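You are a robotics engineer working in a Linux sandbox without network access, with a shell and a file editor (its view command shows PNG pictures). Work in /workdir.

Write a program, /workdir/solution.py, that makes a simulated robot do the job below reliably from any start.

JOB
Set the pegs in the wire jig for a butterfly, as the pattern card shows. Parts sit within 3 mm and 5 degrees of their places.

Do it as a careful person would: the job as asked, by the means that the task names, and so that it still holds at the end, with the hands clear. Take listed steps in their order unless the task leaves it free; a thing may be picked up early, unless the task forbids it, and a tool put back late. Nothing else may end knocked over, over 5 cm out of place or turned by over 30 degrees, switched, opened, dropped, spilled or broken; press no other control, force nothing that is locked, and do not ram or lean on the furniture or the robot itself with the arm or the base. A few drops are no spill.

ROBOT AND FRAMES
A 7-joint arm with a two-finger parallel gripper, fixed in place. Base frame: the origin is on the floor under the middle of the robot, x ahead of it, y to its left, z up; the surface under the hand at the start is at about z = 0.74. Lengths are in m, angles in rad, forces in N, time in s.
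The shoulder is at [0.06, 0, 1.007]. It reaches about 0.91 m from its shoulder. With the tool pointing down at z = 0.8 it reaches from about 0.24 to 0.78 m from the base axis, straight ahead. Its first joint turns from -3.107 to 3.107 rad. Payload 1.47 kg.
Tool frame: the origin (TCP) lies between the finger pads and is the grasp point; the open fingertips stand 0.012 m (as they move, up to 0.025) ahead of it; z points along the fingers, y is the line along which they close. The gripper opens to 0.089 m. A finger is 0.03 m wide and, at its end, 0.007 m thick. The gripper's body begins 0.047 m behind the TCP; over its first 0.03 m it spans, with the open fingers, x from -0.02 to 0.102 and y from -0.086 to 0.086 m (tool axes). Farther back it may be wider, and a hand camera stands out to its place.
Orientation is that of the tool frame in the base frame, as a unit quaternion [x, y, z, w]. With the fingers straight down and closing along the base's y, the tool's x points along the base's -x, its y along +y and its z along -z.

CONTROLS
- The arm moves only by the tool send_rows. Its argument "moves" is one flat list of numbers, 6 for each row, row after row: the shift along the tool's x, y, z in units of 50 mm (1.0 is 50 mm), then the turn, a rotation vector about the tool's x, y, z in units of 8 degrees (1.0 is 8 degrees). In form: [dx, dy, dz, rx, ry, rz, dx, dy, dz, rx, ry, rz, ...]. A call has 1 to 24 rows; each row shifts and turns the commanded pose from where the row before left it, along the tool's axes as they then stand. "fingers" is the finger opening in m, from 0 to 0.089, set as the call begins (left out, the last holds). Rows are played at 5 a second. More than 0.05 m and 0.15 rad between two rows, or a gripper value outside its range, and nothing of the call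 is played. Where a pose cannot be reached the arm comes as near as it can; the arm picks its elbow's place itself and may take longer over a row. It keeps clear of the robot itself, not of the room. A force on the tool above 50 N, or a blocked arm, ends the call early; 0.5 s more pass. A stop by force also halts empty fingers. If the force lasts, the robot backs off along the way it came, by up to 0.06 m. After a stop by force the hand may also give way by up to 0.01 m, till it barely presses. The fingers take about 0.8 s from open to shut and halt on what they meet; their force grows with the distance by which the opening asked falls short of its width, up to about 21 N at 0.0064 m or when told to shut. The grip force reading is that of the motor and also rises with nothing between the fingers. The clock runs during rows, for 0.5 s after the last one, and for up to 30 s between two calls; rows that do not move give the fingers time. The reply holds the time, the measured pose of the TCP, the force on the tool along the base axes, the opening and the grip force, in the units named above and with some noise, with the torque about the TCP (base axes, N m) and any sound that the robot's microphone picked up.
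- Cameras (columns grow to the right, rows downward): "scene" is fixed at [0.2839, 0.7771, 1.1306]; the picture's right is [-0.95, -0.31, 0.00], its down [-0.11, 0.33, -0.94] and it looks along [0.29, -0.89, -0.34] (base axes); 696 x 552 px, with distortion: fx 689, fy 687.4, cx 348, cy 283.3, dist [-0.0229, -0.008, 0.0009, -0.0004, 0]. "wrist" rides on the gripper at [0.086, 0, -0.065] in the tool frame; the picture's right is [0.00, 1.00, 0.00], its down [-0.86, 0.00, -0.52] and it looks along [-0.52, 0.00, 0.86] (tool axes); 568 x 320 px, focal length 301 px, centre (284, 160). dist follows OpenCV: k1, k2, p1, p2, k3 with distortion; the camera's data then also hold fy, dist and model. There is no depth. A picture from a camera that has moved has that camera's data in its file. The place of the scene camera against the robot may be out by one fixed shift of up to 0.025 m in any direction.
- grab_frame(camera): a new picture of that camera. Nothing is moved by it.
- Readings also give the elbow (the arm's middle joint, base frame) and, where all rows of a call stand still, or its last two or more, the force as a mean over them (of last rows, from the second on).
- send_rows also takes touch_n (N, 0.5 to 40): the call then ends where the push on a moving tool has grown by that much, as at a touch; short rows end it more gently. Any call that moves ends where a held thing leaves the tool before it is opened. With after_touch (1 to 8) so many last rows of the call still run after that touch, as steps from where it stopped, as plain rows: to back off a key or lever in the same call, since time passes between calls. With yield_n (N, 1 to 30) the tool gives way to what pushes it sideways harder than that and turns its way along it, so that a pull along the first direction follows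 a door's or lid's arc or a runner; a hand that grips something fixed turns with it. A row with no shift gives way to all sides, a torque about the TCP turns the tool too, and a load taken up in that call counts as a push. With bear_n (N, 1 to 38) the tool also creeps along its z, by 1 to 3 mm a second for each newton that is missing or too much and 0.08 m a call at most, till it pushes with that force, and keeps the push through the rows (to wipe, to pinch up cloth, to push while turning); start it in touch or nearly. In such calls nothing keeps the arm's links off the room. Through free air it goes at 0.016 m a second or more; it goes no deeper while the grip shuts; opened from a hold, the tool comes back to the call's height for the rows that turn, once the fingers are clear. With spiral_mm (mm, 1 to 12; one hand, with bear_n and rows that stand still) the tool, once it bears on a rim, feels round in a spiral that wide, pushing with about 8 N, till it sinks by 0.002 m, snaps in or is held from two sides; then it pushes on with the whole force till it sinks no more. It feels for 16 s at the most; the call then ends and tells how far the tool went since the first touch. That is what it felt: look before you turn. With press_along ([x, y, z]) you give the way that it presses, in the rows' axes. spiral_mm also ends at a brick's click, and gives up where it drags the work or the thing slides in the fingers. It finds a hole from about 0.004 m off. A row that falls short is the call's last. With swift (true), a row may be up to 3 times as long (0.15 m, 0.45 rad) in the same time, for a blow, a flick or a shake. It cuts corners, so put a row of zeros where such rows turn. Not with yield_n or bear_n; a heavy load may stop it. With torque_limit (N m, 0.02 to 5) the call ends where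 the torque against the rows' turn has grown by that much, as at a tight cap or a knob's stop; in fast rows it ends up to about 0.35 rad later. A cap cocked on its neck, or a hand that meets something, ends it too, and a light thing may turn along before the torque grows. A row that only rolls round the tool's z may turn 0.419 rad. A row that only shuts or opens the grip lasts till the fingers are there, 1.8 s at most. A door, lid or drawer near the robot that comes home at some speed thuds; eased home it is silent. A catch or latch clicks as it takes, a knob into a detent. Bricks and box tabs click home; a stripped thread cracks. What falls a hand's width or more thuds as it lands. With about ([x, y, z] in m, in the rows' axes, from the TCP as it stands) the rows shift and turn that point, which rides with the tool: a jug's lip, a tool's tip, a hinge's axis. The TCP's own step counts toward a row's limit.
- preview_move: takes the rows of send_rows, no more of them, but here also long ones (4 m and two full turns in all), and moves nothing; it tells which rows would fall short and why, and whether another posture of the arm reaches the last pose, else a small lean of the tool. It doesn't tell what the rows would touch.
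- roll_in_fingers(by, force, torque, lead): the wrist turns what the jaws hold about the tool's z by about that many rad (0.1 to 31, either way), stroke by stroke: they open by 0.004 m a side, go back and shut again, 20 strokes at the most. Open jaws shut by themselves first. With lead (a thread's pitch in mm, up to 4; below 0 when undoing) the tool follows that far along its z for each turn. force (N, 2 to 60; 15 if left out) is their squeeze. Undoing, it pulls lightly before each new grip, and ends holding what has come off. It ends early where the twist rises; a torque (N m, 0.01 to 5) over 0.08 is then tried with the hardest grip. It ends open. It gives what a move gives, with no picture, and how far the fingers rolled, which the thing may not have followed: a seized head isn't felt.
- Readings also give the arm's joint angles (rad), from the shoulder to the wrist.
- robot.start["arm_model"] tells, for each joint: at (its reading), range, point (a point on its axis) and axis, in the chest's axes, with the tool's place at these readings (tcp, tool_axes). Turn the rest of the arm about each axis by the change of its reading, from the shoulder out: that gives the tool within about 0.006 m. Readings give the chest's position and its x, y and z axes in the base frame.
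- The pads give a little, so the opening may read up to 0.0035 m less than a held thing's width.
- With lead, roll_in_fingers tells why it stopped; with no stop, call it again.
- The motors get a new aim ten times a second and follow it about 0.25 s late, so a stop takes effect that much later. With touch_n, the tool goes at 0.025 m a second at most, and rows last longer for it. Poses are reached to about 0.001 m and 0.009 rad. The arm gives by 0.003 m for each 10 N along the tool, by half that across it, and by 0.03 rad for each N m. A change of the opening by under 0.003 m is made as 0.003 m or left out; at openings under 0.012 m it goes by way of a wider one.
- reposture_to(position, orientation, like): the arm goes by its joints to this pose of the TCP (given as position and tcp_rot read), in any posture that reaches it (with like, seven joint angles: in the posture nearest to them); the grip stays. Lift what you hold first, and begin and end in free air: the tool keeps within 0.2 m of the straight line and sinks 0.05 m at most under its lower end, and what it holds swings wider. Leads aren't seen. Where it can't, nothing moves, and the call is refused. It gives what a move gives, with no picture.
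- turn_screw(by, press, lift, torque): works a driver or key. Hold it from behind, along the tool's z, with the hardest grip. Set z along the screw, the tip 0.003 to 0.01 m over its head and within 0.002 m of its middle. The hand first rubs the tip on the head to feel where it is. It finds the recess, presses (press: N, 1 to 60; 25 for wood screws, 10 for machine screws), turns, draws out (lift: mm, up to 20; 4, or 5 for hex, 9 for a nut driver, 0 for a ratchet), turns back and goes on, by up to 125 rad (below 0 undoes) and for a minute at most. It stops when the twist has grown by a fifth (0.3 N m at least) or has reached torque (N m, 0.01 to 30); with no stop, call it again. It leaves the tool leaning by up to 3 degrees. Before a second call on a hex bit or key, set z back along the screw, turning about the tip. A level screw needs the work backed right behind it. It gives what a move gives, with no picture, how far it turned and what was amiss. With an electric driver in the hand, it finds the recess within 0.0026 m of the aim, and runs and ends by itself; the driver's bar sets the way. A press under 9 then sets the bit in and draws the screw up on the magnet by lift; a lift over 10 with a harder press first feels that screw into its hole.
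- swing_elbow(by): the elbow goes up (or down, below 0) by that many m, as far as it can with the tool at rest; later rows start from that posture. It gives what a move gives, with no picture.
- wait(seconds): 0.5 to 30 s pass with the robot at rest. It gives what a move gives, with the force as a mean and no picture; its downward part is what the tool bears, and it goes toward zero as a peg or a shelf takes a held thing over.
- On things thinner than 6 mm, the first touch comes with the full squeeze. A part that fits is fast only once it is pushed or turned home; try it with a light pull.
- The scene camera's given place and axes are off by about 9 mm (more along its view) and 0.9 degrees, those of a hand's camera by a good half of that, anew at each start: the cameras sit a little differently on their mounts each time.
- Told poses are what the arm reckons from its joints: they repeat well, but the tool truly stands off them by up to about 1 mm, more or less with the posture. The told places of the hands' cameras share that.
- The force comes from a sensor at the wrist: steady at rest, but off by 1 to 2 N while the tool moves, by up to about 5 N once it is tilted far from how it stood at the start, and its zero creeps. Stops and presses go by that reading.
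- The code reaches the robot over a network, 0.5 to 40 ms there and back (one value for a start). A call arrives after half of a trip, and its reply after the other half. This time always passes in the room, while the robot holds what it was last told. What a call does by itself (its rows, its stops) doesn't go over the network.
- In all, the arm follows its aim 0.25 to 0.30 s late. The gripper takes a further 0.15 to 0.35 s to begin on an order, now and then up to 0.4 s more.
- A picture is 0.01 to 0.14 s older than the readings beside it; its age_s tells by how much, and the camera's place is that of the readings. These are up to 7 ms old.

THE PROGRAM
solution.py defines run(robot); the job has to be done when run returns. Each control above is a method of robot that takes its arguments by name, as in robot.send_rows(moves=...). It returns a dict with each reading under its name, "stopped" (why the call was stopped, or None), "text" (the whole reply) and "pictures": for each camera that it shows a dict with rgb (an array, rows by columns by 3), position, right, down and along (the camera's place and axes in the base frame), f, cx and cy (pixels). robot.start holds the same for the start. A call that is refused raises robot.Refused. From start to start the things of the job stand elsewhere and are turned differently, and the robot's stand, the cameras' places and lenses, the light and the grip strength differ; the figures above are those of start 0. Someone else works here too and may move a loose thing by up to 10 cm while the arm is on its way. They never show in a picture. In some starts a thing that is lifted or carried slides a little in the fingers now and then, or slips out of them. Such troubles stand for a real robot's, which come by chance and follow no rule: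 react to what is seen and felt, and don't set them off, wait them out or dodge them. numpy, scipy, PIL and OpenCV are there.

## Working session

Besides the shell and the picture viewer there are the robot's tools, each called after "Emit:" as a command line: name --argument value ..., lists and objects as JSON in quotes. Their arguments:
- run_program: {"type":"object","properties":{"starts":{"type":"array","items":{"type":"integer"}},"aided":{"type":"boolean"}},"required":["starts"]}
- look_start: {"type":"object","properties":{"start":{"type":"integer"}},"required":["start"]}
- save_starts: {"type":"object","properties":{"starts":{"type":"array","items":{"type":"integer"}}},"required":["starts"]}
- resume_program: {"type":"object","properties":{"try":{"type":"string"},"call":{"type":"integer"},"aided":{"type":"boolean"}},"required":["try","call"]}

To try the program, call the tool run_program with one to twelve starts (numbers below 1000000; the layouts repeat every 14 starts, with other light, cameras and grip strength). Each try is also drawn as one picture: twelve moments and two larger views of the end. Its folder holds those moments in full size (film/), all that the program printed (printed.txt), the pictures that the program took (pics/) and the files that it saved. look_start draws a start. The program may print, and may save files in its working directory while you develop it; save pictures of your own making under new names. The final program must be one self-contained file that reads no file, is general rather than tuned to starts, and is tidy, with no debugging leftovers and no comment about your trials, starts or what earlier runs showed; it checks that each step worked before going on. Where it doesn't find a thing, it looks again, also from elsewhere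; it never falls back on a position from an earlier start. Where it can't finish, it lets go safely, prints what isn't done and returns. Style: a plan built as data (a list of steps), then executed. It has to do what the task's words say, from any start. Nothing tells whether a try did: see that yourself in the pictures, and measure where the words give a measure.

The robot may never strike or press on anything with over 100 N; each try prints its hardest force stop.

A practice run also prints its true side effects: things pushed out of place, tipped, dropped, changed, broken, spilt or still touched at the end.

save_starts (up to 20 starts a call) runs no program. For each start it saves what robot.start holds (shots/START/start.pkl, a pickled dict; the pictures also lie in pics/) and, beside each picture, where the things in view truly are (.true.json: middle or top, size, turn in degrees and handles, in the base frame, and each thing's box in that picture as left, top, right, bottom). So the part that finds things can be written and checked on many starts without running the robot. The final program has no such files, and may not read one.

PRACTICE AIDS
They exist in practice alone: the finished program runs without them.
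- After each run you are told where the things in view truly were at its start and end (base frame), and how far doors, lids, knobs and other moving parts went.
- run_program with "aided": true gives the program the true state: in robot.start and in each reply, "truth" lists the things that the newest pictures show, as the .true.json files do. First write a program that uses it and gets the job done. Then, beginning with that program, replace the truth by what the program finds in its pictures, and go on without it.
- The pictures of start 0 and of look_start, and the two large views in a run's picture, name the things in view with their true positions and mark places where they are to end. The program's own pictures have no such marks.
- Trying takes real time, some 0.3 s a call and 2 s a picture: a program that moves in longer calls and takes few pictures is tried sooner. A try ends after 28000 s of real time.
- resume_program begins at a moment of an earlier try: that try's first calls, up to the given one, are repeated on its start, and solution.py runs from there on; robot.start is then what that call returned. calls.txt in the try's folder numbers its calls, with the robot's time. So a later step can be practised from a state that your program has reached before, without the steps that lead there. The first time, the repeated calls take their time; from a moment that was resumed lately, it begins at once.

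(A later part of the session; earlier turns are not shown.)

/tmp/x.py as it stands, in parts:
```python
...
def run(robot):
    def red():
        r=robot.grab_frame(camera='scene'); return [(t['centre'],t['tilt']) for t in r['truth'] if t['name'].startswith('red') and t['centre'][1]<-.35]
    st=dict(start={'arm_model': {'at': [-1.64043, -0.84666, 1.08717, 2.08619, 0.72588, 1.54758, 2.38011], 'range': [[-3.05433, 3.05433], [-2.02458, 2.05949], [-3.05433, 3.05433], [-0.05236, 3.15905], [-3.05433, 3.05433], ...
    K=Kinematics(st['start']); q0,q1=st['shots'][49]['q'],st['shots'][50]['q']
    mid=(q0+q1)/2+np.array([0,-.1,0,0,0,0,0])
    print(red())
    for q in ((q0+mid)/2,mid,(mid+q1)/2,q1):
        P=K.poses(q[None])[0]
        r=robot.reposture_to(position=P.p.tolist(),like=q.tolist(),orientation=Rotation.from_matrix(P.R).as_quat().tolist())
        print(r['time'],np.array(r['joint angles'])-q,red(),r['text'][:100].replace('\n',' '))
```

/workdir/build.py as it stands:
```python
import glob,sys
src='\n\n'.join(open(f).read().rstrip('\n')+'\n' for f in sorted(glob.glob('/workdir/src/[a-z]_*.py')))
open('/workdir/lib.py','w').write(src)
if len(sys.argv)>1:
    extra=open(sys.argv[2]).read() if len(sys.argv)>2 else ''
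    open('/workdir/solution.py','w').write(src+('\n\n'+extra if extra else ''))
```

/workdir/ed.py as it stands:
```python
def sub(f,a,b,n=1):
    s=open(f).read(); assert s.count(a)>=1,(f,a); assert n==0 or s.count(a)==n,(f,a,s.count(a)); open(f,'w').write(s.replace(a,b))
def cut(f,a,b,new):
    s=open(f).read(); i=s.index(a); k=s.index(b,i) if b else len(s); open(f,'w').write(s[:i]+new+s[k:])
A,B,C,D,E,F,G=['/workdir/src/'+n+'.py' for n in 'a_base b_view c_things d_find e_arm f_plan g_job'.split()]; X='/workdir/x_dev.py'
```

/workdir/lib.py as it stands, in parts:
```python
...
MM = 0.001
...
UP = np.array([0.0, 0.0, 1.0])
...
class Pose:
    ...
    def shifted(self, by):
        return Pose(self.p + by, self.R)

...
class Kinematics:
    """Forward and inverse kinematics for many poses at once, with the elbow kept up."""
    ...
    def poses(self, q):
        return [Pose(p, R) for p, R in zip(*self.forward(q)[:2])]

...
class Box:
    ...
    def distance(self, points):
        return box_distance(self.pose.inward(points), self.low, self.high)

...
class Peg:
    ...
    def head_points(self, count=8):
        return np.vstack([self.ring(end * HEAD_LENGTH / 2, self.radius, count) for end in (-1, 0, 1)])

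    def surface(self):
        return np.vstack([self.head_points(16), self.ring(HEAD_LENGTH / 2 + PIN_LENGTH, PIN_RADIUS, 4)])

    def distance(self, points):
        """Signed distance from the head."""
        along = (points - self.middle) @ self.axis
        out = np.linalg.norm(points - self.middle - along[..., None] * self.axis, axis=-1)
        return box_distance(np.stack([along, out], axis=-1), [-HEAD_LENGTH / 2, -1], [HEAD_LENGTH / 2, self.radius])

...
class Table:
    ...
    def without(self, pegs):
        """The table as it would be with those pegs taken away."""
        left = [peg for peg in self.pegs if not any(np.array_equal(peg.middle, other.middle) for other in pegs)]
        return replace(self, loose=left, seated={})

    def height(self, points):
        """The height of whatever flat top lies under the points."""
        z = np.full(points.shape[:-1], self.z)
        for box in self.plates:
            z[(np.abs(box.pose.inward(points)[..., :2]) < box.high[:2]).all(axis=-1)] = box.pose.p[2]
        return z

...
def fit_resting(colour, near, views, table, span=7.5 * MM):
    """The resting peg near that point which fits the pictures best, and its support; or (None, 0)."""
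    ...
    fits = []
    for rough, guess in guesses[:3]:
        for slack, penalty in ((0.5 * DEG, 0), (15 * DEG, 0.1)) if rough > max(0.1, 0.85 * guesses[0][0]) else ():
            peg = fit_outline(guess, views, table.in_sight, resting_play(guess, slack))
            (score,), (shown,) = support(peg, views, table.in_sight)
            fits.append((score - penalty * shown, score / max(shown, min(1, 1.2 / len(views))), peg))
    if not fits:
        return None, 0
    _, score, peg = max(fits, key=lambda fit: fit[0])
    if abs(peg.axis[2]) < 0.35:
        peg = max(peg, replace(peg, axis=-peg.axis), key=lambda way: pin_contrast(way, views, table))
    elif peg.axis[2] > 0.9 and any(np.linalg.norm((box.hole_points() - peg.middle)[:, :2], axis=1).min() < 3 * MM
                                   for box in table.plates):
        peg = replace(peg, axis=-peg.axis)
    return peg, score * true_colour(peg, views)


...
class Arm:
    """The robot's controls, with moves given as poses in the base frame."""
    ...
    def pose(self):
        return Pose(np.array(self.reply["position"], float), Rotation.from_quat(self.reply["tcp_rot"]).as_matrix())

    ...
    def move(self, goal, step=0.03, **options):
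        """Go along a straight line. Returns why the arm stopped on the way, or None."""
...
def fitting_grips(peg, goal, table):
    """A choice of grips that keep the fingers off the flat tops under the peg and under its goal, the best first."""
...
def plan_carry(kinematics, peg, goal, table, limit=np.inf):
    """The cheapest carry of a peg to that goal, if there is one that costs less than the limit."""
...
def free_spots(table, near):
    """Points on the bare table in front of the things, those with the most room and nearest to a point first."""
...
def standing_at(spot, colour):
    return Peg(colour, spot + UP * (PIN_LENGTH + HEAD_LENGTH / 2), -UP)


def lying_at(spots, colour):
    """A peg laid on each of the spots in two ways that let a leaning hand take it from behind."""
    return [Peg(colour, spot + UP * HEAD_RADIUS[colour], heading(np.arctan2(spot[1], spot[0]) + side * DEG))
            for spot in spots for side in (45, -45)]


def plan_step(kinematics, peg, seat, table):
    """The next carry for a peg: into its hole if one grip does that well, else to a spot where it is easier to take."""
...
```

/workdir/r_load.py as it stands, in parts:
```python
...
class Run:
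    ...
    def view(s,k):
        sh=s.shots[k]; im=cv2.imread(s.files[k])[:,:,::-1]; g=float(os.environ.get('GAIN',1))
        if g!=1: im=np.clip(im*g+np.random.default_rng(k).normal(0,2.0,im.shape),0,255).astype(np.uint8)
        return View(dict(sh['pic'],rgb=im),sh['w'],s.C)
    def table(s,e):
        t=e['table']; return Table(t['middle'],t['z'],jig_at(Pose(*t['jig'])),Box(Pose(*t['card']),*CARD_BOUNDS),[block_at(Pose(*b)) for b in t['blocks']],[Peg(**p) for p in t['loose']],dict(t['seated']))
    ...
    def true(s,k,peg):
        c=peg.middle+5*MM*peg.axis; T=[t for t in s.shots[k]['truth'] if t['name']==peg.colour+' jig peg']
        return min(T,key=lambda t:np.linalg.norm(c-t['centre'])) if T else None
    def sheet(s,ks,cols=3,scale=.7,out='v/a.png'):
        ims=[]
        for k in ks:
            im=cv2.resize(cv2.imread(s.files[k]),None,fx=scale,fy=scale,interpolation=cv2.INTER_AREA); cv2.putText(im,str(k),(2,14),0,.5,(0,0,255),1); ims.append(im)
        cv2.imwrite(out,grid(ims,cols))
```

```bash
cd /workdir && python3 - <<'E'
s=open('/tmp/x.py').read()
i=s.index("    for q in")
s=s[:i]+'''    arm=Arm.__new__(Arm); arm.robot=robot; arm.reply=robot.wait(seconds=.5); arm.aim=arm.pose
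    arm.move(arm.aim.shifted(.06*UP)); print('up',arm.pose.p,red())
    for q in np.linspace(q0,mid,5)[1:]:
        P=K.poses(q[None])[0]; arm.move(P.shifted(.06*UP)); print(arm.pose.p,red())
    for q in np.linspace(mid,q0,9):
        P=K.poses(q[None])[0]; arm.move(P); print(arm.pose.p,red())
'''
open('/tmp/x2.py','w').write(s)
E
python3 build.py x /tmp/x2.py
```

```text
(no output)
```

Emit:
resume_program --try "032_start105" --call 269 --aided true

```text
start 105: the program ran to its end; ended at 381 s after 30 calls; force stops 0; side effects: none; picture: runs/034_start105/film.png
truly, at the start (base frame, m): wire jig middle [0.658, -0.02, 0.748], turned -90.0 degrees; yellow jig peg middle [0.666, 0.24, 0.763], turned -90.0 degrees; yellow jig peg middle [0.707, -0.178, 0.754], turned 83.0 degrees; blue jig peg middle [0.666, -0.34, 0.763], turned -90.0 degrees; blue jig peg middle [0.758, 0.32, 0.755], turned -5.0 degrees; red jig peg middle [0.608, 0.315, 0.763], turned -90.0 degrees; red jig peg middle [0.711, -0.401, 0.755], turned -99.0 degrees; red jig peg middle [0.562, 0.215, 0.755], turned -70.0 degrees; red jig peg middle [0.715, -0.311, 0.755], turned 171.0 degrees; black jig peg middle [0.605, 0.36, 0.745], turned 172.0 degrees; black jig peg middle [0.564, -0.284, 0.755], turned 13.0 degrees; black jig peg middle [0.576, 0.337, 0.755], turned -5.0 degrees; black jig peg middle [0.563, -0.235, 0.755], turned 141.0 degrees; black jig peg middle [0.709, 0.269, 0.755], turned -4.0 degrees; black jig peg middle [0.712, -0.254, 0.755], turned -170.0 degrees; dark peg block middle [0.638, -0.28, 0.749], turned -90.0 degrees
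truly, at the end (base frame, m): wire jig middle [0.658, -0.02, 0.748], turned -90.0 degrees; yellow jig peg middle [0.666, 0.24, 0.763], turned -90.0 degrees; yellow jig peg middle [0.707, -0.178, 0.754], turned 83.0 degrees; blue jig peg middle [0.666, -0.34, 0.763], turned -90.0 degrees; blue jig peg middle [0.758, 0.32, 0.755], turned -5.0 degrees; red jig peg middle [0.608, 0.315, 0.763], turned -90.0 degrees; red jig peg middle [0.761, -0.48, 0.748], turned -147.0 degrees; red jig peg middle [0.562, 0.215, 0.755], turned -70.0 degrees; red jig peg middle [0.68, -0.02, 0.761], turned 165.0 degrees; black jig peg middle [0.605, 0.36, 0.745], turned 172.0 degrees; black jig peg middle [0.724, -0.042, 0.761], turned 23.0 degrees; black jig peg middle [0.576, 0.337, 0.755], turned -5.0 degrees; black jig peg middle [0.658, 0.002, 0.761], turned -169.0 degrees; black jig peg middle [0.724, 0.002, 0.761], turned -35.0 degrees; black jig peg middle [0.658, -0.042, 0.761], turned -166.0 degrees; dark peg block middle [0.638, -0.28, 0.749], turned -90.0 degrees
[([0.711, -0.401, 0.755], 0)]
up [ 0.634 -0.402  0.877] [([0.711, -0.401, 0.755], 0)]
[ 0.673 -0.408  0.875] [([0.711, -0.401, 0.755], 0)]
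[ 0.706 -0.413  0.879] [([0.711, -0.401, 0.755], 0)]
[ 0.729 -0.414  0.891] [([0.711, -0.401, 0.755], 0)]
[ 0.735 -0.413  0.896] [([0.711, -0.401, 0.755], 0)]
[ 0.734 -0.412  0.837] [([0.711, -0.401, 0.755], 0)]
[ 0.727 -0.417  0.827] [([0.711, -0.401, 0.755], 0)]
[ 0.718 -0.418  0.818] [([0.711, -0.401, 0.755], 0)]
[ 0.709 -0.42   0.813] [([0.711, -0.401, 0.755], 0)]
[ 0.695 -0.42   0.808] [([0.711, -0.401, 0.755], 0)]
[ 0.679 -0.42   0.803] [([0.761, -0.48, 0.748], 90)]
[ 0.662 -0.42   0.803] [([0.761, -0.48, 0.748], 90)]
[ 0.643 -0.419  0.803] [([0.761, -0.48, 0.748], 90)]
[ 0.622 -0.42   0.807] [([0.761, -0.48, 0.748], 90)]
```

```bash
cd /workdir; python3 build.py >/dev/null; cat > t_q.py <<'E'
from r_load import *
r=Run('027_start140')
K=Kinematics(r.d['start'])
e=[e for e in r.events if e['shot']==89 and e['kind']=='inspect'][0]; T=r.table(e)
peg=min(T.loose,key=lambda p:np.linalg.norm(p.middle-e['peg']['middle']))
print(peg,r.true(89,peg),T.height(peg.middle),[b.distance(peg.surface()).min() for b in T.plates])
print([(b.pose.p,b.pose.yaw) for b in T.blocks])
print([t for t in r.shots[89]['truth'] if 'block' in t['name']])
r.sheet([88,89],2,1)
E
python3 t_q.py; grep -E "#(8[4-9]|9[0-9]|10[0-9]|11[0-5]) " runs/027_start140/log.txt | cut -c1-160
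```

```text
Peg(colour='black', middle=array([0.52, 0.22, 0.74]), axis=array([1.  , 0.05, 0.  ])) {'name': 'black jig peg', 'centre': [0.518, 0.223, 0.745], 'size': [0.011, 0.011, 0.03], 'yaw': 93.0, 'tilt': 90, 'foot_top_z': [0.738, 0.753]} 0.7405647938084132 [np.float64(0.11801828162140296), np.float64(0.3981910178766879), np.float64(-0.0009505883381184868)]
[(array([ 0.59, -0.28,  0.76]), np.float64(-1.571950235897727)), (array([0.59, 0.24, 0.76]), np.float64(-1.5721509778630627))]
[{'name': 'pale peg block', 'centre': [0.588, 0.24, 0.749], 'size': [0.2, 0.11, 0.018], 'yaw': -90.0, 'tilt': 0, 'foot_top_z': [0.74, 0.758]}]
 610  624 #84 inspect black [ 408. -266.  759.] t0 moved [ 0.5  1.  -0.2] err [ 1.6 -0.5 -0.9] tilt 0/0 s0.95
 610  624 #84   plan c0.3 x0.0 y0.0 z22.4 g0.0 -> black [673. -40. 768.] t0 lean 0>0
 617  635 #85   picked x0.1 y0.0 z22.0 g0.0 w 0.0108
 621  638 #86   held x0.1 y0.6 z22.0 g0.0 s0.75 err [ 1.4  0.1 -0.8] tilt 0/0 | before err [ 1.1 -0.4 -0.8] tilt 0/0
 626  644 #86   lowered [0.1 0.2 8.1] [-0.2 -0.1  0.5] True
 630  647 #86   press [-0.1  0.  -8.2] None
 637  653 #87   done A7 err [ 1.4 -0.4  0.2] tilt 0/0
 644  659 #89 inspect black [515. 223. 745.] t90 moved [ 0.7 -0.3 -0.9] err [ 2.2  0.7 -0.4] tilt 90/90 s0.91
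 644  659 #89   plan None
 644  659 #89   CLEARING None
 644  659 #89 TROUBLE there is no way to bring the black peg to J7
```

View /workdir/v/a.png

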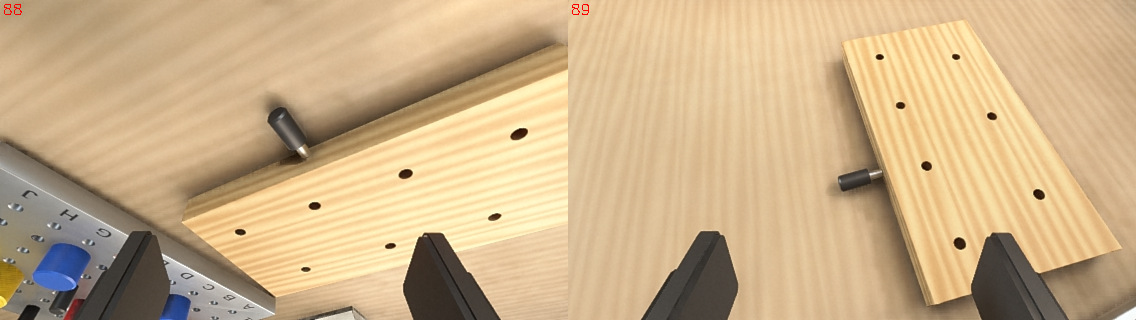

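```bash
cd /workdir && cat >> t_q.py <<'E'
np.set_printoptions(precision=4)
print(peg,T.z)
seat=T.seat('J7','black'); seat=replace(seat,middle=seat.middle+2*MM*UP)
spots=free_spots(T,peg.middle)[:3]; standing=standing_at(spots[0],'black'); rest=T.without([peg])
print('stand->seat',bool(plan_carry(K,standing,seat,rest)))
for g in [seat,standing]+lying_at(spots,'black'):
    G=fitting_grips(peg,g,T); c=plan_carry(K,peg,g,T)
    print(g.middle,g.axis,len(G),c and (c.cost,c.held), bool(plan_carry(K,g,seat,rest)),bool(plan_carry(K,g,standing,rest)))
E
python3 t_q.py | tail -11
```

```text
[{'name': 'pale peg block', 'centre': [0.588, 0.24, 0.749], 'size': [0.2, 0.11, 0.018], 'yaw': -90.0, 'tilt': 0, 'foot_top_z': [0.74, 0.758]}]
Peg(colour='black', middle=array([0.5152, 0.2235, 0.7445]), axis=array([0.999 , 0.0458, 0.0008])) 0.7405647938084132
stand->seat True
[ 0.4982 -0.0653  0.7682] [-0. -0. -1.] 0 None True True
[0.407  0.2225 0.7606] [-0. -0. -1.] 0 None True True
[0.407  0.2225 0.7461] [0.2813 0.9596 0.    ] 0 None True True
[0.407  0.2225 0.7461] [ 0.9596 -0.2813  0.    ] 0 None False True
[0.407  0.2925 0.7461] [0.1616 0.9869 0.    ] 0 None True True
[0.407  0.2925 0.7461] [ 0.9869 -0.1616  0.    ] 0 None False True
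[0.407  0.1525 0.7461] [0.4141 0.9102 0.    ] 0 None True True
[0.407  0.1525 0.7461] [ 0.9102 -0.4141  0.    ] 0 None False True
```

```bash
cd /workdir && python3 - <<'E'
from ed import *
sub(D,'''    _, score, peg = max(fits, key=lambda fit: fit[0])
''','''    _, score, peg = max(fits, key=lambda fit: fit[0])
    sunk = table.height(peg.middle) - peg.head_points(16)[:, 2].min()
    peg = replace(peg, middle=peg.middle + np.clip(sunk, 0, 2 * MM) * UP)
''')
E
python3 build.py x x_dev.py; cat >> t_q.py <<'E'
p2,s=fit_resting('black',peg.middle,[r.view(88),r.view(89)],T); print(p2,s); peg.middle,peg.axis=p2.middle,p2.axis
c=plan_step(K,peg,T.seat('J7','black'),T); print(c and (c.cost,c.goal,c.held))
E
python3 t_q.py | tail -2
```

```text
Peg(colour='black', middle=array([0.5152, 0.2235, 0.7461]), axis=array([0.9989, 0.0458, 0.0008])) 0.9138031005859375
(np.float64(6.476638442630351), Peg(colour='black', middle=array([ 0.4982, -0.0653,  0.7682]), axis=array([-0., -0., -1.])), Peg(colour='black', middle=array([-0.008 ,  0.    ,  0.0264]), axis=array([0.5  , 0.   , 0.866])))
```

Emit:
run_program --starts '[165,166,167,168,169,170,171,172,173,174,176,177]' --aided true

```text
start 165: the program ran to its end; ended at 1004 s after 700 calls; force stops 0; side effects: none; picture: runs/035_start165/film.png
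truly, at the start (base frame, m): wire jig middle [0.597, 0.157, 0.748], turned -8.0 degrees; yellow jig peg middle [0.704, 0.349, 0.755], turned 40.0 degrees; yellow jig peg middle [0.587, -0.242, 0.755], turned -104.0 degrees; blue jig peg middle [0.713, -0.124, 0.755], turned 162.0 degrees; blue jig peg middle [0.528, 0.297, 0.755], turned 4.0 degrees; red jig peg middle [0.628, 0.511, 0.748], turned 179.0 degrees; red jig peg middle [0.564, -0.134, 0.755], turned -178.0 degrees; red jig peg middle [0.662, 0.51, 0.755], turned 72.0 degrees; red jig peg middle [0.666, -0.13, 0.763], turned -90.0 degrees; black jig peg middle [0.562, 0.471, 0.755], turned -87.0 degrees; black jig peg middle [0.582, -0.012, 0.755], turned -66.0 degrees; black jig peg middle [0.567, 0.41, 0.755], turned 12.0 degrees; black jig peg middle [0.715, -0.026, 0.745], turned 107.0 degrees; black jig peg middle [0.564, 0.377, 0.755], turned -100.0 degrees; black jig peg middle [0.568, -0.058, 0.745], turned -89.0 degrees
truly, at the end (base frame, m): wire jig middle [0.597, 0.157, 0.748], turned -8.0 degrees; yellow jig peg middle [0.665, 0.17, 0.761], turned 34.0 degrees; yellow jig peg middle [0.535, 0.188, 0.761], turned 3.0 degrees; blue jig peg middle [0.547, 0.12, 0.761], turned -111.0 degrees; blue jig peg middle [0.634, 0.107, 0.761], turned -74.0 degrees; red jig peg middle [0.681, 0.123, 0.761], turned -148.0 degrees; red jig peg middle [0.506, 0.148, 0.761], turned -170.0 degrees; red jig peg middle [0.6, 0.179, 0.761], turned 94.0 degrees; red jig peg middle [0.588, 0.092, 0.761], turned -59.0 degrees; black jig peg middle [0.575, 0.161, 0.761], turned -67.0 degrees; black jig peg middle [0.628, 0.22, 0.761], turned -26.0 degrees; black jig peg middle [0.619, 0.154, 0.761], turned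 126.0 degrees; black jig peg middle [0.519, 0.235, 0.761], turned 79.0 degrees; black jig peg middle [0.585, 0.226, 0.761], turned -120.0 degrees; black jig peg middle [0.693, 0.21, 0.761], turned 93.0 degrees; pale peg block middle [0.638, 0.39, 0.749], turned -90.0 degrees
All pegs stand in the jig as the card shows.

start 166: the program ran to its end; ended at 936 s after 670 calls; force stops 0; side effects: none; picture: runs/035_start166/film.png
truly, at the start (base frame, m): wire jig middle [0.658, 0.08, 0.748], turned -90.0 degrees; yellow jig peg middle [0.666, 0.34, 0.763], turned -90.0 degrees; yellow jig peg middle [0.544, -0.149, 0.758], turned -85.0 degrees; blue jig peg middle [0.686, 0.497, 0.755], turned 51.0 degrees; red jig peg middle [0.562, 0.351, 0.755], turned 139.0 degrees; red jig peg middle [0.714, -0.279, 0.755], turned -128.0 degrees; red jig peg middle [0.694, 0.221, 0.755], turned 76.0 degrees; black jig peg middle [0.568, 0.279, 0.755], turned -159.0 degrees; black jig peg middle [0.563, -0.074, 0.755], turned -151.0 degrees; black jig peg middle [0.61, 0.455, 0.755], turned -153.0 degrees; black jig peg middle [0.57, -0.227, 0.755], turned 33.0 degrees; black jig peg middle [0.653, 0.223, 0.755], turned 176.0 degrees; pale peg block middle [0.638, 0.34, 0.749], turned -90.0 degrees
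truly, at the end (base frame, m): wire jig middle [0.658, 0.08, 0.748], turned -90.0 degrees; yellow jig peg middle [0.68, 0.146, 0.761], turned -109.0 degrees; yellow jig peg middle [0.68, 0.015, 0.761], turned 169.0 degrees; blue jig peg middle [0.614, 0.124, 0.761], turned -19.0 degrees; blue jig peg middle [0.614, 0.036, 0.761], turned -11.0 degrees; red jig peg middle [0.592, 0.08, 0.761], turned 100.0 degrees; red jig peg middle [0.636, 0.168, 0.761], turned -137.0 degrees; red jig peg middle [0.68, 0.08, 0.761], turned 90.0 degrees; red jig peg middle [0.636, -0.008, 0.761], turned 8.0 degrees; black jig peg middle [0.658, 0.058, 0.761], turned -152.0 degrees; black jig peg middle [0.724, 0.058, 0.761], turned 176.0 degrees; black jig peg middle [0.724, 0.168, 0.761], turned 161.0 degrees; black jig peg middle [0.724, 0.102, 0.761], turned 49.0 degrees; black jig peg middle [0.658, 0.102, 0.761], turned 168.0 degrees; black jig peg middle [0.724, -0.008, 0.761], turned -151.0 degrees; pattern card middle [0.895, 0.085, 0.873], turned -83.0 degrees
All pegs stand in the jig as the card shows.

start 167: the program ran to its end; ended at 1030 s after 731 calls; force stops 0; side effects: none; picture: runs/035_start167/film.png
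truly, at the start (base frame, m): wire jig middle [0.708, -0.02, 0.748], turned -90.0 degrees; yellow jig peg middle [0.748, 0.361, 0.755], turned -92.0 degrees; yellow jig peg middle [0.716, -0.22, 0.763], turned -90.0 degrees; blue jig peg middle [0.6, -0.315, 0.752], turned 92.0 degrees; blue jig peg middle [0.764, 0.233, 0.755], turned -113.0 degrees; red jig peg middle [0.614, 0.282, 0.755], turned -177.0 degrees; red jig peg middle [0.661, -0.169, 0.755], turned -8.0 degrees; red jig peg middle [0.695, 0.126, 0.755], turned -121.0 degrees; red jig peg middle [0.716, -0.28, 0.763], turned -90.0 degrees; black jig peg middle [0.657, 0.128, 0.755], turned 168.0 degrees; black jig peg middle [0.616, -0.235, 0.755], turned -64.0 degrees; black jig peg middle [0.612, 0.124, 0.755], turned -172.0 degrees; black jig peg middle [0.666, -0.4, 0.755], turned 4.0 degrees; black jig peg middle [0.678, 0.357, 0.755], turned 1.0 degrees; black jig peg middle [0.701, -0.158, 0.755], turned 84.0 degrees; dark peg block middle [0.688, -0.28, 0.749], turned -90.0 degrees
truly, at the end (base frame, m): wire jig middle [0.708, -0.02, 0.748], turned -90.0 degrees; yellow jig peg middle [0.73, -0.086, 0.761], turned -160.0 degrees; yellow jig peg middle [0.73, 0.047, 0.761], turned -61.0 degrees; blue jig peg middle [0.664, -0.064, 0.761], turned -116.0 degrees; blue jig peg middle [0.664, 0.024, 0.761], turned -159.0 degrees; red jig peg middle [0.642, -0.02, 0.761], turned 161.0 degrees; red jig peg middle [0.73, -0.02, 0.761], turned -94.0 degrees; red jig peg middle [0.686, 0.068, 0.761], turned -62.0 degrees; red jig peg middle [0.686, -0.108, 0.761], turned -56.0 degrees; black jig peg middle [0.774, 0.068, 0.761], turned -119.0 degrees; black jig peg middle [0.774, -0.042,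 0.761], turned -58.0 degrees; black jig peg middle [0.708, 0.002, 0.761], turned 170.0 degrees; black jig peg middle [0.774, 0.002, 0.761], turned 61.0 degrees; black jig peg middle [0.774, -0.108, 0.761], turned -64.0 degrees; black jig peg middle [0.708, -0.041, 0.761], turned 92.0 degrees; pattern card middle [0.962, 0.09, 0.873], turned -89.0 degrees
Looking again: the red peg isn't rightly between the fingers.
All pegs stand in the jig as the card shows.

start 168: the program ran to its end; ended at 818 s after 574 calls; force stops 0; side effects: none; picture: runs/035_start168/film.png
truly, at the start (base frame, m): wire jig middle [0.575, 0.012, 0.748], turned -172.0 degrees; yellow jig peg middle [0.654, 0.235, 0.755], turned -58.0 degrees; yellow jig peg middle [0.613, -0.392, 0.755], turned 173.0 degrees; blue jig peg middle [0.625, -0.158, 0.755], turned -51.0 degrees; blue jig peg middle [0.545, 0.357, 0.755], turned -50.0 degrees; red jig peg middle [0.649, 0.35, 0.755], turned 117.0 degrees; red jig peg middle [0.663, -0.276, 0.755], turned 52.0 degrees; red jig peg middle [0.616, 0.18, 0.763], turned -90.0 degrees; red jig peg middle [0.518, -0.274, 0.748], turned 87.0 degrees; black jig peg middle [0.513, 0.313, 0.755], turned 140.0 degrees; black jig peg middle [0.518, -0.241, 0.755], turned -126.0 degrees; black jig peg middle [0.518, 0.223, 0.745], turned 93.0 degrees; black jig peg middle [0.518, -0.354, 0.745], turned 89.0 degrees; black jig peg middle [0.661, 0.174, 0.755], turned 23.0 degrees; black jig peg middle [0.518, -0.311, 0.755], turned -21.0 degrees; dark peg block middle [0.588, -0.28, 0.749], turned -90.0 degrees
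truly, at the end (base frame, m): wire jig middle [0.574, 0.012, 0.748], turned -172.0 degrees; yellow jig peg middle [0.512, -0.019, 0.761], turned -84.0 degrees; yellow jig peg middle [0.643, 0.0, 0.761], turned -159.0 degrees; blue jig peg middle [0.524, 0.049, 0.761], turned -67.0 degrees; blue jig peg middle [0.611, 0.063, 0.761], turned -56.0 degrees; red jig peg middle [0.577, -0.01, 0.761], turned -30.0 degrees; red jig peg middle [0.658, 0.047, 0.761], turned 71.0 degrees; red jig peg middle [0.564, 0.077, 0.761], turned -114.0 degrees; red jig peg middle [0.484, 0.021, 0.761], turned -108.0 degrees; black jig peg middle [0.596, 0.015, 0.761], turned 81.0 degrees; black jig peg middle [0.562, -0.056, 0.761], turned -130.0 degrees; black jig peg middle [0.496, -0.066, 0.761], turned -58.0 degrees; black jig peg middle [0.671, -0.04, 0.761], turned -136.0 degrees; black jig peg middle [0.552, 0.009, 0.761], turned -6.0 degrees; black jig peg middle [0.605, -0.05, 0.761], turned -32.0 degrees; pale peg block middle [0.588, 0.24, 0.749], turned -90.0 degrees
All pegs stand in the jig as the card shows.

start 169: the program ran to its end; ended at 870 s after 620 calls; force stops 0; side effects: none; picture: runs/035_start169/film.png
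truly, at the start (base frame, m): wire jig middle [0.616, 0.05, 0.748], turned -4.0 degrees; yellow jig peg middle [0.719, 0.248, 0.754], turned -16.0 degrees; yellow jig peg middle [0.694, -0.113, 0.754], turned 102.0 degrees; blue jig peg middle [0.666, -0.29, 0.763], turned -90.0 degrees; blue jig peg middle [0.642, 0.403, 0.755], turned 12.0 degrees; red jig peg middle [0.693, 0.412, 0.755], turned 108.0 degrees; red jig peg middle [0.713, -0.289, 0.755], turned -153.0 degrees; red jig peg middle [0.566, 0.364, 0.755], turned 20.0 degrees; red jig peg middle [0.568, -0.219, 0.755], turned -55.0 degrees; black jig peg middle [0.567, 0.261, 0.745], turned -102.0 degrees; black jig peg middle [0.608, -0.155, 0.763], turned -90.0 degrees; black jig peg middle [0.585, 0.169, 0.745], turned -176.0 degrees; black jig peg middle [0.71, -0.328, 0.755], turned 55.0 degrees; black jig peg middle [0.712, 0.36, 0.755], turned -25.0 degrees; black jig peg middle [0.563, -0.128, 0.755], turned -131.0 degrees
truly, at the end (base frame, m): wire jig middle [0.616, 0.05, 0.748], turned -4.0 degrees; yellow jig peg middle [0.684, 0.067, 0.761], turned -39.0 degrees; yellow jig peg middle [0.552, 0.077, 0.761], turned 125.0 degrees; blue jig peg middle [0.657, 0.003, 0.761], turned -59.0 degrees; blue jig peg middle [0.569, 0.009, 0.761], turned 25.0 degrees; red jig peg middle [0.618, 0.072, 0.761], turned 134.0 degrees; red jig peg middle [0.702, 0.021, 0.761], turned -111.0 degrees; red jig peg middle [0.611, -0.015, 0.761], turned -55.0 degrees; red jig peg middle [0.526, 0.035, 0.761], turned -18.0 degrees; black jig peg middle [0.709, 0.109, 0.761], turned 42.0 degrees; black jig peg middle [0.643, 0.114, 0.761], turned -52.0 degrees; black jig peg middle [0.594, 0.052, 0.761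], turned 162.0 degrees; black jig peg middle [0.533, 0.122, 0.761], turned 134.0 degrees; black jig peg middle [0.638, 0.049, 0.761], turned -86.0 degrees; black jig peg middle [0.599, 0.117, 0.761], turned -62.0 degrees; pale peg block middle [0.638, 0.29, 0.749], turned -90.0 degrees
All pegs stand in the jig as the card shows.

start 170: the program ran to its end; ended at 788 s after 555 calls; force stops 0; side effects: none; picture: runs/035_start170/film.png
truly, at the start (base frame, m): wire jig middle [0.708, 0.03, 0.748], turned -90.0 degrees; yellow jig peg middle [0.612, 0.312, 0.755], turned -160.0 degrees; yellow jig peg middle [0.615, -0.275, 0.754], turned -129.0 degrees; blue jig peg middle [0.615, -0.174, 0.755], turned 86.0 degrees; blue jig peg middle [0.617, 0.364, 0.755], turned -81.0 degrees; red jig peg middle [0.636, 0.168, 0.755], turned 14.0 degrees; red jig peg middle [0.62, -0.34, 0.755], turned -122.0 degrees; red jig peg middle [0.774, 0.248, 0.748], turned -88.0 degrees; red jig peg middle [0.762, -0.235, 0.755], turned -108.0 degrees; black jig peg middle [0.62, 0.222, 0.755], turned 102.0 degrees; black jig peg middle [0.656, -0.347, 0.755], turned 128.0 degrees; black jig peg middle [0.675, 0.178, 0.755], turned 44.0 degrees; black jig peg middle [0.759, -0.143, 0.755], turned -121.0 degrees; black jig peg middle [0.624, 0.266, 0.755], turned -146.0 degrees; black jig peg middle [0.647, -0.111, 0.755], turned 57.0 degrees
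truly, at the end (base frame, m): wire jig middle [0.708, 0.03, 0.748], turned -90.0 degrees; yellow jig peg middle [0.73, 0.097, 0.761], turned -156.0 degrees; yellow jig peg middle [0.73, -0.035, 0.761], turned -27.0 degrees; blue jig peg middle [0.664, 0.075, 0.761], turned 131.0 degrees; blue jig peg middle [0.664, -0.013, 0.761], turned -80.0 degrees; red jig peg middle [0.73, 0.031, 0.761], turned 34.0 degrees; red jig peg middle [0.686, 0.118, 0.761], turned -9.0 degrees; red jig peg middle [0.686, -0.058, 0.761], turned -148.0 degrees; red jig peg middle [0.642, 0.031, 0.761], turned -80.0 degrees; black jig peg middle [0.774, 0.053, 0.761], turned 106.0 degrees; black jig peg middle [0.774, -0.057, 0.761], turned 81.0 degrees; black jig peg middle [0.708, 0.008, 0.761], turned 10.0 degrees; black jig peg middle [0.774, 0.118, 0.761], turned -89.0 degrees; black jig peg middle [0.774, 0.009, 0.761], turned -158.0 degrees; black jig peg middle [0.708, 0.052, 0.761], turned 76.0 degrees; pattern card middle [0.952, 0.045, 0.873], turned -96.0 degrees
All pegs stand in the jig as the card shows.

start 171: the program ran to its end; ended at 1240 s after 878 calls; force stops 0; side effects: none; picture: runs/035_start171/film.png
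truly, at the start (base frame, m): wire jig middle [0.608, 0.03, 0.748], turned -90.0 degrees; yellow jig peg middle [0.522, 0.27, 0.755], turned 99.0 degrees; yellow jig peg middle [0.673, -0.17, 0.755], turned -122.0 degrees; blue jig peg middle [0.512, -0.249, 0.755], turned -169.0 degrees; blue jig peg middle [0.641, 0.175, 0.755], turned -167.0 degrees; red jig peg middle [0.558, 0.365, 0.763], turned -90.0 degrees; red jig peg middle [0.671, -0.245, 0.748], turned 76.0 degrees; red jig peg middle [0.521, 0.214, 0.755], turned 88.0 degrees; red jig peg middle [0.628, -0.243, 0.763], turned -95.0 degrees; black jig peg middle [0.664, 0.302, 0.755], turned 41.0 degrees; black jig peg middle [0.512, -0.16, 0.755], turned -67.0 degrees; black jig peg middle [0.678, 0.227, 0.745], turned -88.0 degrees; black jig peg middle [0.665, -0.297, 0.745], turned -89.0 degrees; black jig peg middle [0.513, 0.331, 0.755], turned 79.0 degrees; black jig peg middle [0.534, -0.12, 0.755], turned -81.0 degrees; dark peg block middle [0.6, -0.24, 0.749], turned -95.0 degrees
truly, at the end (base frame, m): wire jig middle [0.608, 0.03, 0.748], turned -90.0 degrees; yellow jig peg middle [0.63, -0.036, 0.761], turned 62.0 degrees; yellow jig peg middle [0.63, 0.096, 0.761], turned -79.0 degrees; blue jig peg middle [0.564, -0.014, 0.761], turned -169.0 degrees; blue jig peg middle [0.564, 0.074, 0.761], turned -163.0 degrees; red jig peg middle [0.542, 0.03, 0.761], turned -147.0 degrees; red jig peg middle [0.586, 0.118, 0.761], turned 58.0 degrees; red jig peg middle [0.63, 0.03, 0.761], turned -90.0 degrees; red jig peg middle [0.586, -0.058, 0.761], turned 62.0 degrees; black jig peg middle [0.674, 0.052, 0.761], turned 26.0 degrees; black jig peg middle [0.674, 0.008, 0.761], turned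 -18.0 degrees; black jig peg middle [0.674, 0.118, 0.761], turned -83.0 degrees; black jig peg middle [0.674, -0.058, 0.761], turned -26.0 degrees; black jig peg middle [0.608, 0.052, 0.761], turned 32.0 degrees; black jig peg middle [0.608, 0.008, 0.761], turned -54.0 degrees; pattern card middle [0.852, 0.105, 0.873], turned -96.0 degrees
Looking again: something is in the way of the red peg.
All pegs stand in the jig as the card shows.

start 172: the program ran to its end; ended at 949 s after 666 calls; force stops 0; side effects: none; picture: runs/035_start172/film.png
truly, at the start (base frame, m): wire jig middle [0.608, 0.03, 0.748], turned -90.0 degrees; yellow jig peg middle [0.616, 0.29, 0.763], turned -90.0 degrees; yellow jig peg middle [0.663, -0.128, 0.755], turned 103.0 degrees; blue jig peg middle [0.664, -0.231, 0.755], turned -178.0 degrees; blue jig peg middle [0.581, 0.411, 0.755], turned -78.0 degrees; red jig peg middle [0.656, 0.199, 0.755], turned -6.0 degrees; red jig peg middle [0.518, -0.317, 0.755], turned 119.0 degrees; red jig peg middle [0.658, 0.336, 0.748], turned -84.0 degrees; red jig peg middle [0.66, -0.349, 0.755], turned -70.0 degrees; black jig peg middle [0.539, 0.404, 0.755], turned 72.0 degrees; black jig peg middle [0.516, -0.134, 0.745], turned -101.0 degrees; black jig peg middle [0.569, 0.171, 0.755], turned -87.0 degrees; black jig peg middle [0.516, -0.204, 0.755], turned 51.0 degrees; black jig peg middle [0.523, 0.226, 0.755], turned 165.0 degrees; black jig peg middle [0.512, -0.261, 0.755], turned -178.0 degrees; pale peg block middle [0.588, 0.29, 0.749], turned -90.0 degrees
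truly, at the end (base frame, m): wire jig middle [0.608, 0.03, 0.748], turned -90.0 degrees; yellow jig peg middle [0.63, 0.096, 0.761], turned -115.0 degrees; yellow jig peg middle [0.63, -0.036, 0.761], turned 85.0 degrees; blue jig peg middle [0.564, -0.014, 0.761], turned -157.0 degrees; blue jig peg middle [0.564, 0.074, 0.761], turned -112.0 degrees; red jig peg middle [0.586, 0.118, 0.761], turned -15.0 degrees; red jig peg middle [0.542, 0.03, 0.761], turned 115.0 degrees; red jig peg middle [0.586, -0.058, 0.761], turned -142.0 degrees; red jig peg middle [0.63, 0.03, 0.761], turned -27.0 degrees; black jig peg middle [0.608, 0.008, 0.761], turned 2.0 degrees; black jig peg middle [0.674, -0.058, 0.761], turned -163.0 degrees; black jig peg middle [0.608, 0.052, 0.761], turned -99.0 degrees; black jig peg middle [0.674, 0.052, 0.761], turned 64.0 degrees; black jig peg middle [0.674, 0.118, 0.761], turned -162.0 degrees; black jig peg middle [0.674, 0.008, 0.761], turned -129.0 degrees; pattern card middle [0.834, 0.056, 0.873], turned -90.0 degrees
Looking again: the blue peg has moved.
All pegs stand in the jig as the card shows.

start 173: the program ran to its end; ended at 1015 s after 726 calls; force stops 0; side effects: none; picture: runs/035_start173/film.png
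truly, at the start (base frame, m): wire jig middle [0.558, 0.04, 0.748], turned 180.0 degrees; yellow jig peg middle [0.603, 0.178, 0.755], turned -130.0 degrees; yellow jig peg middle [0.658, -0.159, 0.754], turned 154.0 degrees; blue jig peg middle [0.694, -0.292, 0.755], turned -10.0 degrees; blue jig peg middle [0.604, 0.419, 0.752], turned 5.0 degrees; red jig peg middle [0.503, 0.326, 0.748], turned -98.0 degrees; red jig peg middle [0.568, -0.348, 0.755], turned -161.0 degrees; red jig peg middle [0.513, 0.199, 0.748], turned -89.0 degrees; red jig peg middle [0.513, -0.165, 0.755], turned 108.0 degrees; black jig peg middle [0.664, 0.322, 0.755], turned 56.0 degrees; black jig peg middle [0.568, -0.119, 0.755], turned 101.0 degrees; black jig peg middle [0.665, 0.278, 0.755], turned -135.0 degrees; black jig peg middle [0.518, -0.223, 0.745], turned 88.0 degrees; black jig peg middle [0.515, 0.269, 0.755], turned 97.0 degrees; black jig peg middle [0.614, -0.109, 0.755], turned 173.0 degrees; pale peg block middle [0.588, 0.29, 0.749], turned -90.0 degrees
truly, at the end (base frame, m): wire jig middle [0.558, 0.04, 0.748], turned 180.0 degrees; yellow jig peg middle [0.492, 0.018, 0.761], turned -139.0 degrees; yellow jig peg middle [0.624, 0.018, 0.761], turned 131.0 degrees; blue jig peg middle [0.514, 0.084, 0.761], turned -20.0 degrees; blue jig peg middle [0.602, 0.084, 0.761], turned -94.0 degrees; red jig peg middle [0.47, 0.063, 0.761], turned -94.0 degrees; red jig peg middle [0.558, 0.018, 0.761], turned -166.0 degrees; red jig peg middle [0.646, 0.062, 0.761], turned -35.0 degrees; red jig peg middle [0.558, 0.106, 0.761], turned 159.0 degrees; black jig peg middle [0.536, -0.026, 0.761], turned 40.0 degrees; black jig peg middle [0.58, -0.026,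 0.761], turned 110.0 degrees; black jig peg middle [0.646, -0.026, 0.761], turned 171.0 degrees; black jig peg middle [0.47, -0.025, 0.761], turned -85.0 degrees; black jig peg middle [0.536, 0.041, 0.761], turned 47.0 degrees; black jig peg middle [0.58, 0.04, 0.761], turned -159.0 degrees; pale peg block middle [0.588, 0.29, 0.749], turned -90.0 degrees
All pegs stand in the jig as the card shows.

start 174: the program ran to its end; ended at 910 s after 666 calls; force stops 0; side effects: none; picture: runs/035_start174/film.png
truly, at the start (base frame, m): wire jig middle [0.658, -0.02, 0.748], turned -90.0 degrees; yellow jig peg middle [0.666, 0.24, 0.763], turned -90.0 degrees; yellow jig peg middle [0.567, -0.389, 0.755], turned -169.0 degrees; blue jig peg middle [0.566, -0.283, 0.755], turned -36.0 degrees; blue jig peg middle [0.712, 0.2, 0.755], turned -73.0 degrees; red jig peg middle [0.638, 0.125, 0.748], turned 173.0 degrees; red jig peg middle [0.693, -0.158, 0.755], turned 30.0 degrees; red jig peg middle [0.713, 0.29, 0.755], turned 44.0 degrees; red jig peg middle [0.567, -0.228, 0.748], turned 92.0 degrees; black jig peg middle [0.565, 0.227, 0.755], turned 166.0 degrees; black jig peg middle [0.708, -0.23, 0.745], turned -87.0 degrees; black jig peg middle [0.69, 0.355, 0.745], turned -2.0 degrees; black jig peg middle [0.568, -0.324, 0.755], turned 75.0 degrees; black jig peg middle [0.714, 0.337, 0.755], turned 167.0 degrees; black jig peg middle [0.578, -0.162, 0.755], turned -84.0 degrees; dark peg block middle [0.638, -0.28, 0.749], turned -90.0 degrees
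truly, at the end (base frame, m): wire jig middle [0.658, -0.02, 0.748], turned -90.0 degrees; yellow jig peg middle [0.68, -0.086, 0.761], turned -138.0 degrees; yellow jig peg middle [0.68, 0.046, 0.761], turned -102.0 degrees; blue jig peg middle [0.614, 0.024, 0.761], turned 19.0 degrees; blue jig peg middle [0.614, -0.064, 0.761], turned -83.0 degrees; red jig peg middle [0.592, -0.02, 0.761], turned 119.0 degrees; red jig peg middle [0.68, -0.02, 0.761], turned 56.0 degrees; red jig peg middle [0.636, 0.068, 0.761], turned 25.0 degrees; red jig peg middle [0.636, -0.108, 0.761], turned -116.0 degrees; black jig peg middle [0.724, 0.002, 0.761], turned 159.0 degrees; black jig peg middle [0.724, -0.108, 0.761], turned -4.0 degrees; black jig peg middle [0.724, 0.068, 0.761], turned 138.0 degrees; black jig peg middle [0.658, -0.042, 0.761], turned 130.0 degrees; black jig peg middle [0.724, -0.042, 0.761], turned 127.0 degrees; black jig peg middle [0.658, 0.002, 0.761], turned -56.0 degrees; pattern card middle [0.901, -0.005, 0.873], turned -81.0 degrees
All pegs stand in the jig as the card shows.

start 176: the program ran to its end; ended at 1045 s after 723 calls; force stops 0; side effects: none; picture: runs/035_start176/film.png
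truly, at the start (base frame, m): wire jig middle [0.708, 0.03, 0.748], turned -90.0 degrees; yellow jig peg middle [0.668, 0.177, 0.755], turned -151.0 degrees; yellow jig peg middle [0.617, -0.352, 0.755], turned 112.0 degrees; blue jig peg middle [0.613, -0.169, 0.755], turned -28.0 degrees; blue jig peg middle [0.713, 0.44, 0.755], turned 124.0 degrees; red jig peg middle [0.761, 0.176, 0.755], turned -32.0 degrees; red jig peg middle [0.612, -0.265, 0.755], turned 107.0 degrees; red jig peg middle [0.616, 0.224, 0.755], turned -92.0 degrees; red jig peg middle [0.618, -0.297, 0.755], turned 89.0 degrees; black jig peg middle [0.614, 0.406, 0.755], turned 152.0 degrees; black jig peg middle [0.746, -0.35, 0.755], turned 32.0 degrees; black jig peg middle [0.726, 0.18, 0.755], turned 173.0 degrees; black jig peg middle [0.664, -0.351, 0.755], turned -103.0 degrees; black jig peg middle [0.764, 0.22, 0.755], turned -17.0 degrees; black jig peg middle [0.724, -0.111, 0.755], turned 86.0 degrees; pale peg block middle [0.688, 0.29, 0.749], turned -90.0 degrees
truly, at the end (base frame, m): wire jig middle [0.708, 0.03, 0.748], turned -90.0 degrees; yellow jig peg middle [0.73, 0.096, 0.761], turned -144.0 degrees; yellow jig peg middle [0.73, -0.036, 0.761], turned 161.0 degrees; blue jig peg middle [0.664, 0.074, 0.761], turned 88.0 degrees; blue jig peg middle [0.664, -0.014, 0.761], turned 178.0 degrees; red jig peg middle [0.686, -0.058, 0.761], turned -87.0 degrees; red jig peg middle [0.686, 0.119, 0.761], turned 97.0 degrees; red jig peg middle [0.73, 0.031, 0.761], turned 81.0 degrees; red jig peg middle [0.642, 0.03, 0.761], turned 93.0 degrees; black jig peg middle [0.774, 0.053, 0.761], turned 154.0 degrees; black jig peg middle [0.774, 0.118, 0.761],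 turned 87.0 degrees; black jig peg middle [0.774, -0.057, 0.761], turned -177.0 degrees; black jig peg middle [0.774, 0.008, 0.761], turned -111.0 degrees; black jig peg middle [0.708, 0.008, 0.761], turned -54.0 degrees; black jig peg middle [0.708, 0.053, 0.761], turned 99.0 degrees; pale peg block middle [0.688, 0.29, 0.749], turned -90.0 degrees
Looking again: the arm was stopped with the blue peg.
All pegs stand in the jig as the card shows.

start 177: the program ran to its end; ended at 908 s after 658 calls; force stops 0; side effects: none; picture: runs/035_start177/film.png
truly, at the start (base frame, m): wire jig middle [0.658, -0.02, 0.748], turned -90.0 degrees; yellow jig peg middle [0.652, 0.118, 0.754], turned -20.0 degrees; yellow jig peg middle [0.705, -0.23, 0.755], turned -138.0 degrees; blue jig peg middle [0.714, -0.305, 0.752], turned -65.0 degrees; blue jig peg middle [0.709, 0.353, 0.755], turned -146.0 degrees; red jig peg middle [0.608, 0.315, 0.763], turned -90.0 degrees; red jig peg middle [0.562, -0.226, 0.755], turned 99.0 degrees; red jig peg middle [0.714, 0.133, 0.755], turned -157.0 degrees; red jig peg middle [0.612, -0.392, 0.755], turned -123.0 degrees; black jig peg middle [0.565, 0.337, 0.755], turned -41.0 degrees; black jig peg middle [0.71, -0.374, 0.755], turned -24.0 degrees; black jig peg middle [0.562, 0.143, 0.755], turned -116.0 degrees; black jig peg middle [0.696, -0.162, 0.755], turned 146.0 degrees; black jig peg middle [0.563, 0.26, 0.755], turned -7.0 degrees; black jig peg middle [0.66, -0.159, 0.755], turned -74.0 degrees; dark peg block middle [0.638, -0.28, 0.749], turned -90.0 degrees
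truly, at the end (base frame, m): wire jig middle [0.658, -0.02, 0.748], turned -90.0 degrees; yellow jig peg middle [0.68, 0.046, 0.761], turned -32.0 degrees; yellow jig peg middle [0.68, -0.086, 0.761], turned -149.0 degrees; blue jig peg middle [0.614, -0.064, 0.761], turned -57.0 degrees; blue jig peg middle [0.614, 0.024, 0.761], turned -137.0 degrees; red jig peg middle [0.592, -0.02, 0.761], turned -151.0 degrees; red jig peg middle [0.636, -0.108, 0.761], turned 134.0 degrees; red jig peg middle [0.636, 0.069, 0.761], turned -166.0 degrees; red jig peg middle [0.68, -0.02, 0.761], turned -29.0 degrees; black jig peg middle [0.724, -0.042, 0.761], turned -115.0 degrees; black jig peg middle [0.724, -0.108, 0.761], turned 12.0 degrees; black jig peg middle [0.724, 0.069, 0.761], turned -82.0 degrees; black jig peg middle [0.658, -0.042, 0.761], turned 146.0 degrees; black jig peg middle [0.724, 0.002, 0.761], turned -8.0 degrees; black jig peg middle [0.658, 0.002, 0.761], turned -65.0 degrees; pattern card middle [0.897, 0.036, 0.873], turned -95.0 degrees
Looking again: the red peg has moved.
All pegs stand in the jig as the card shows.
```

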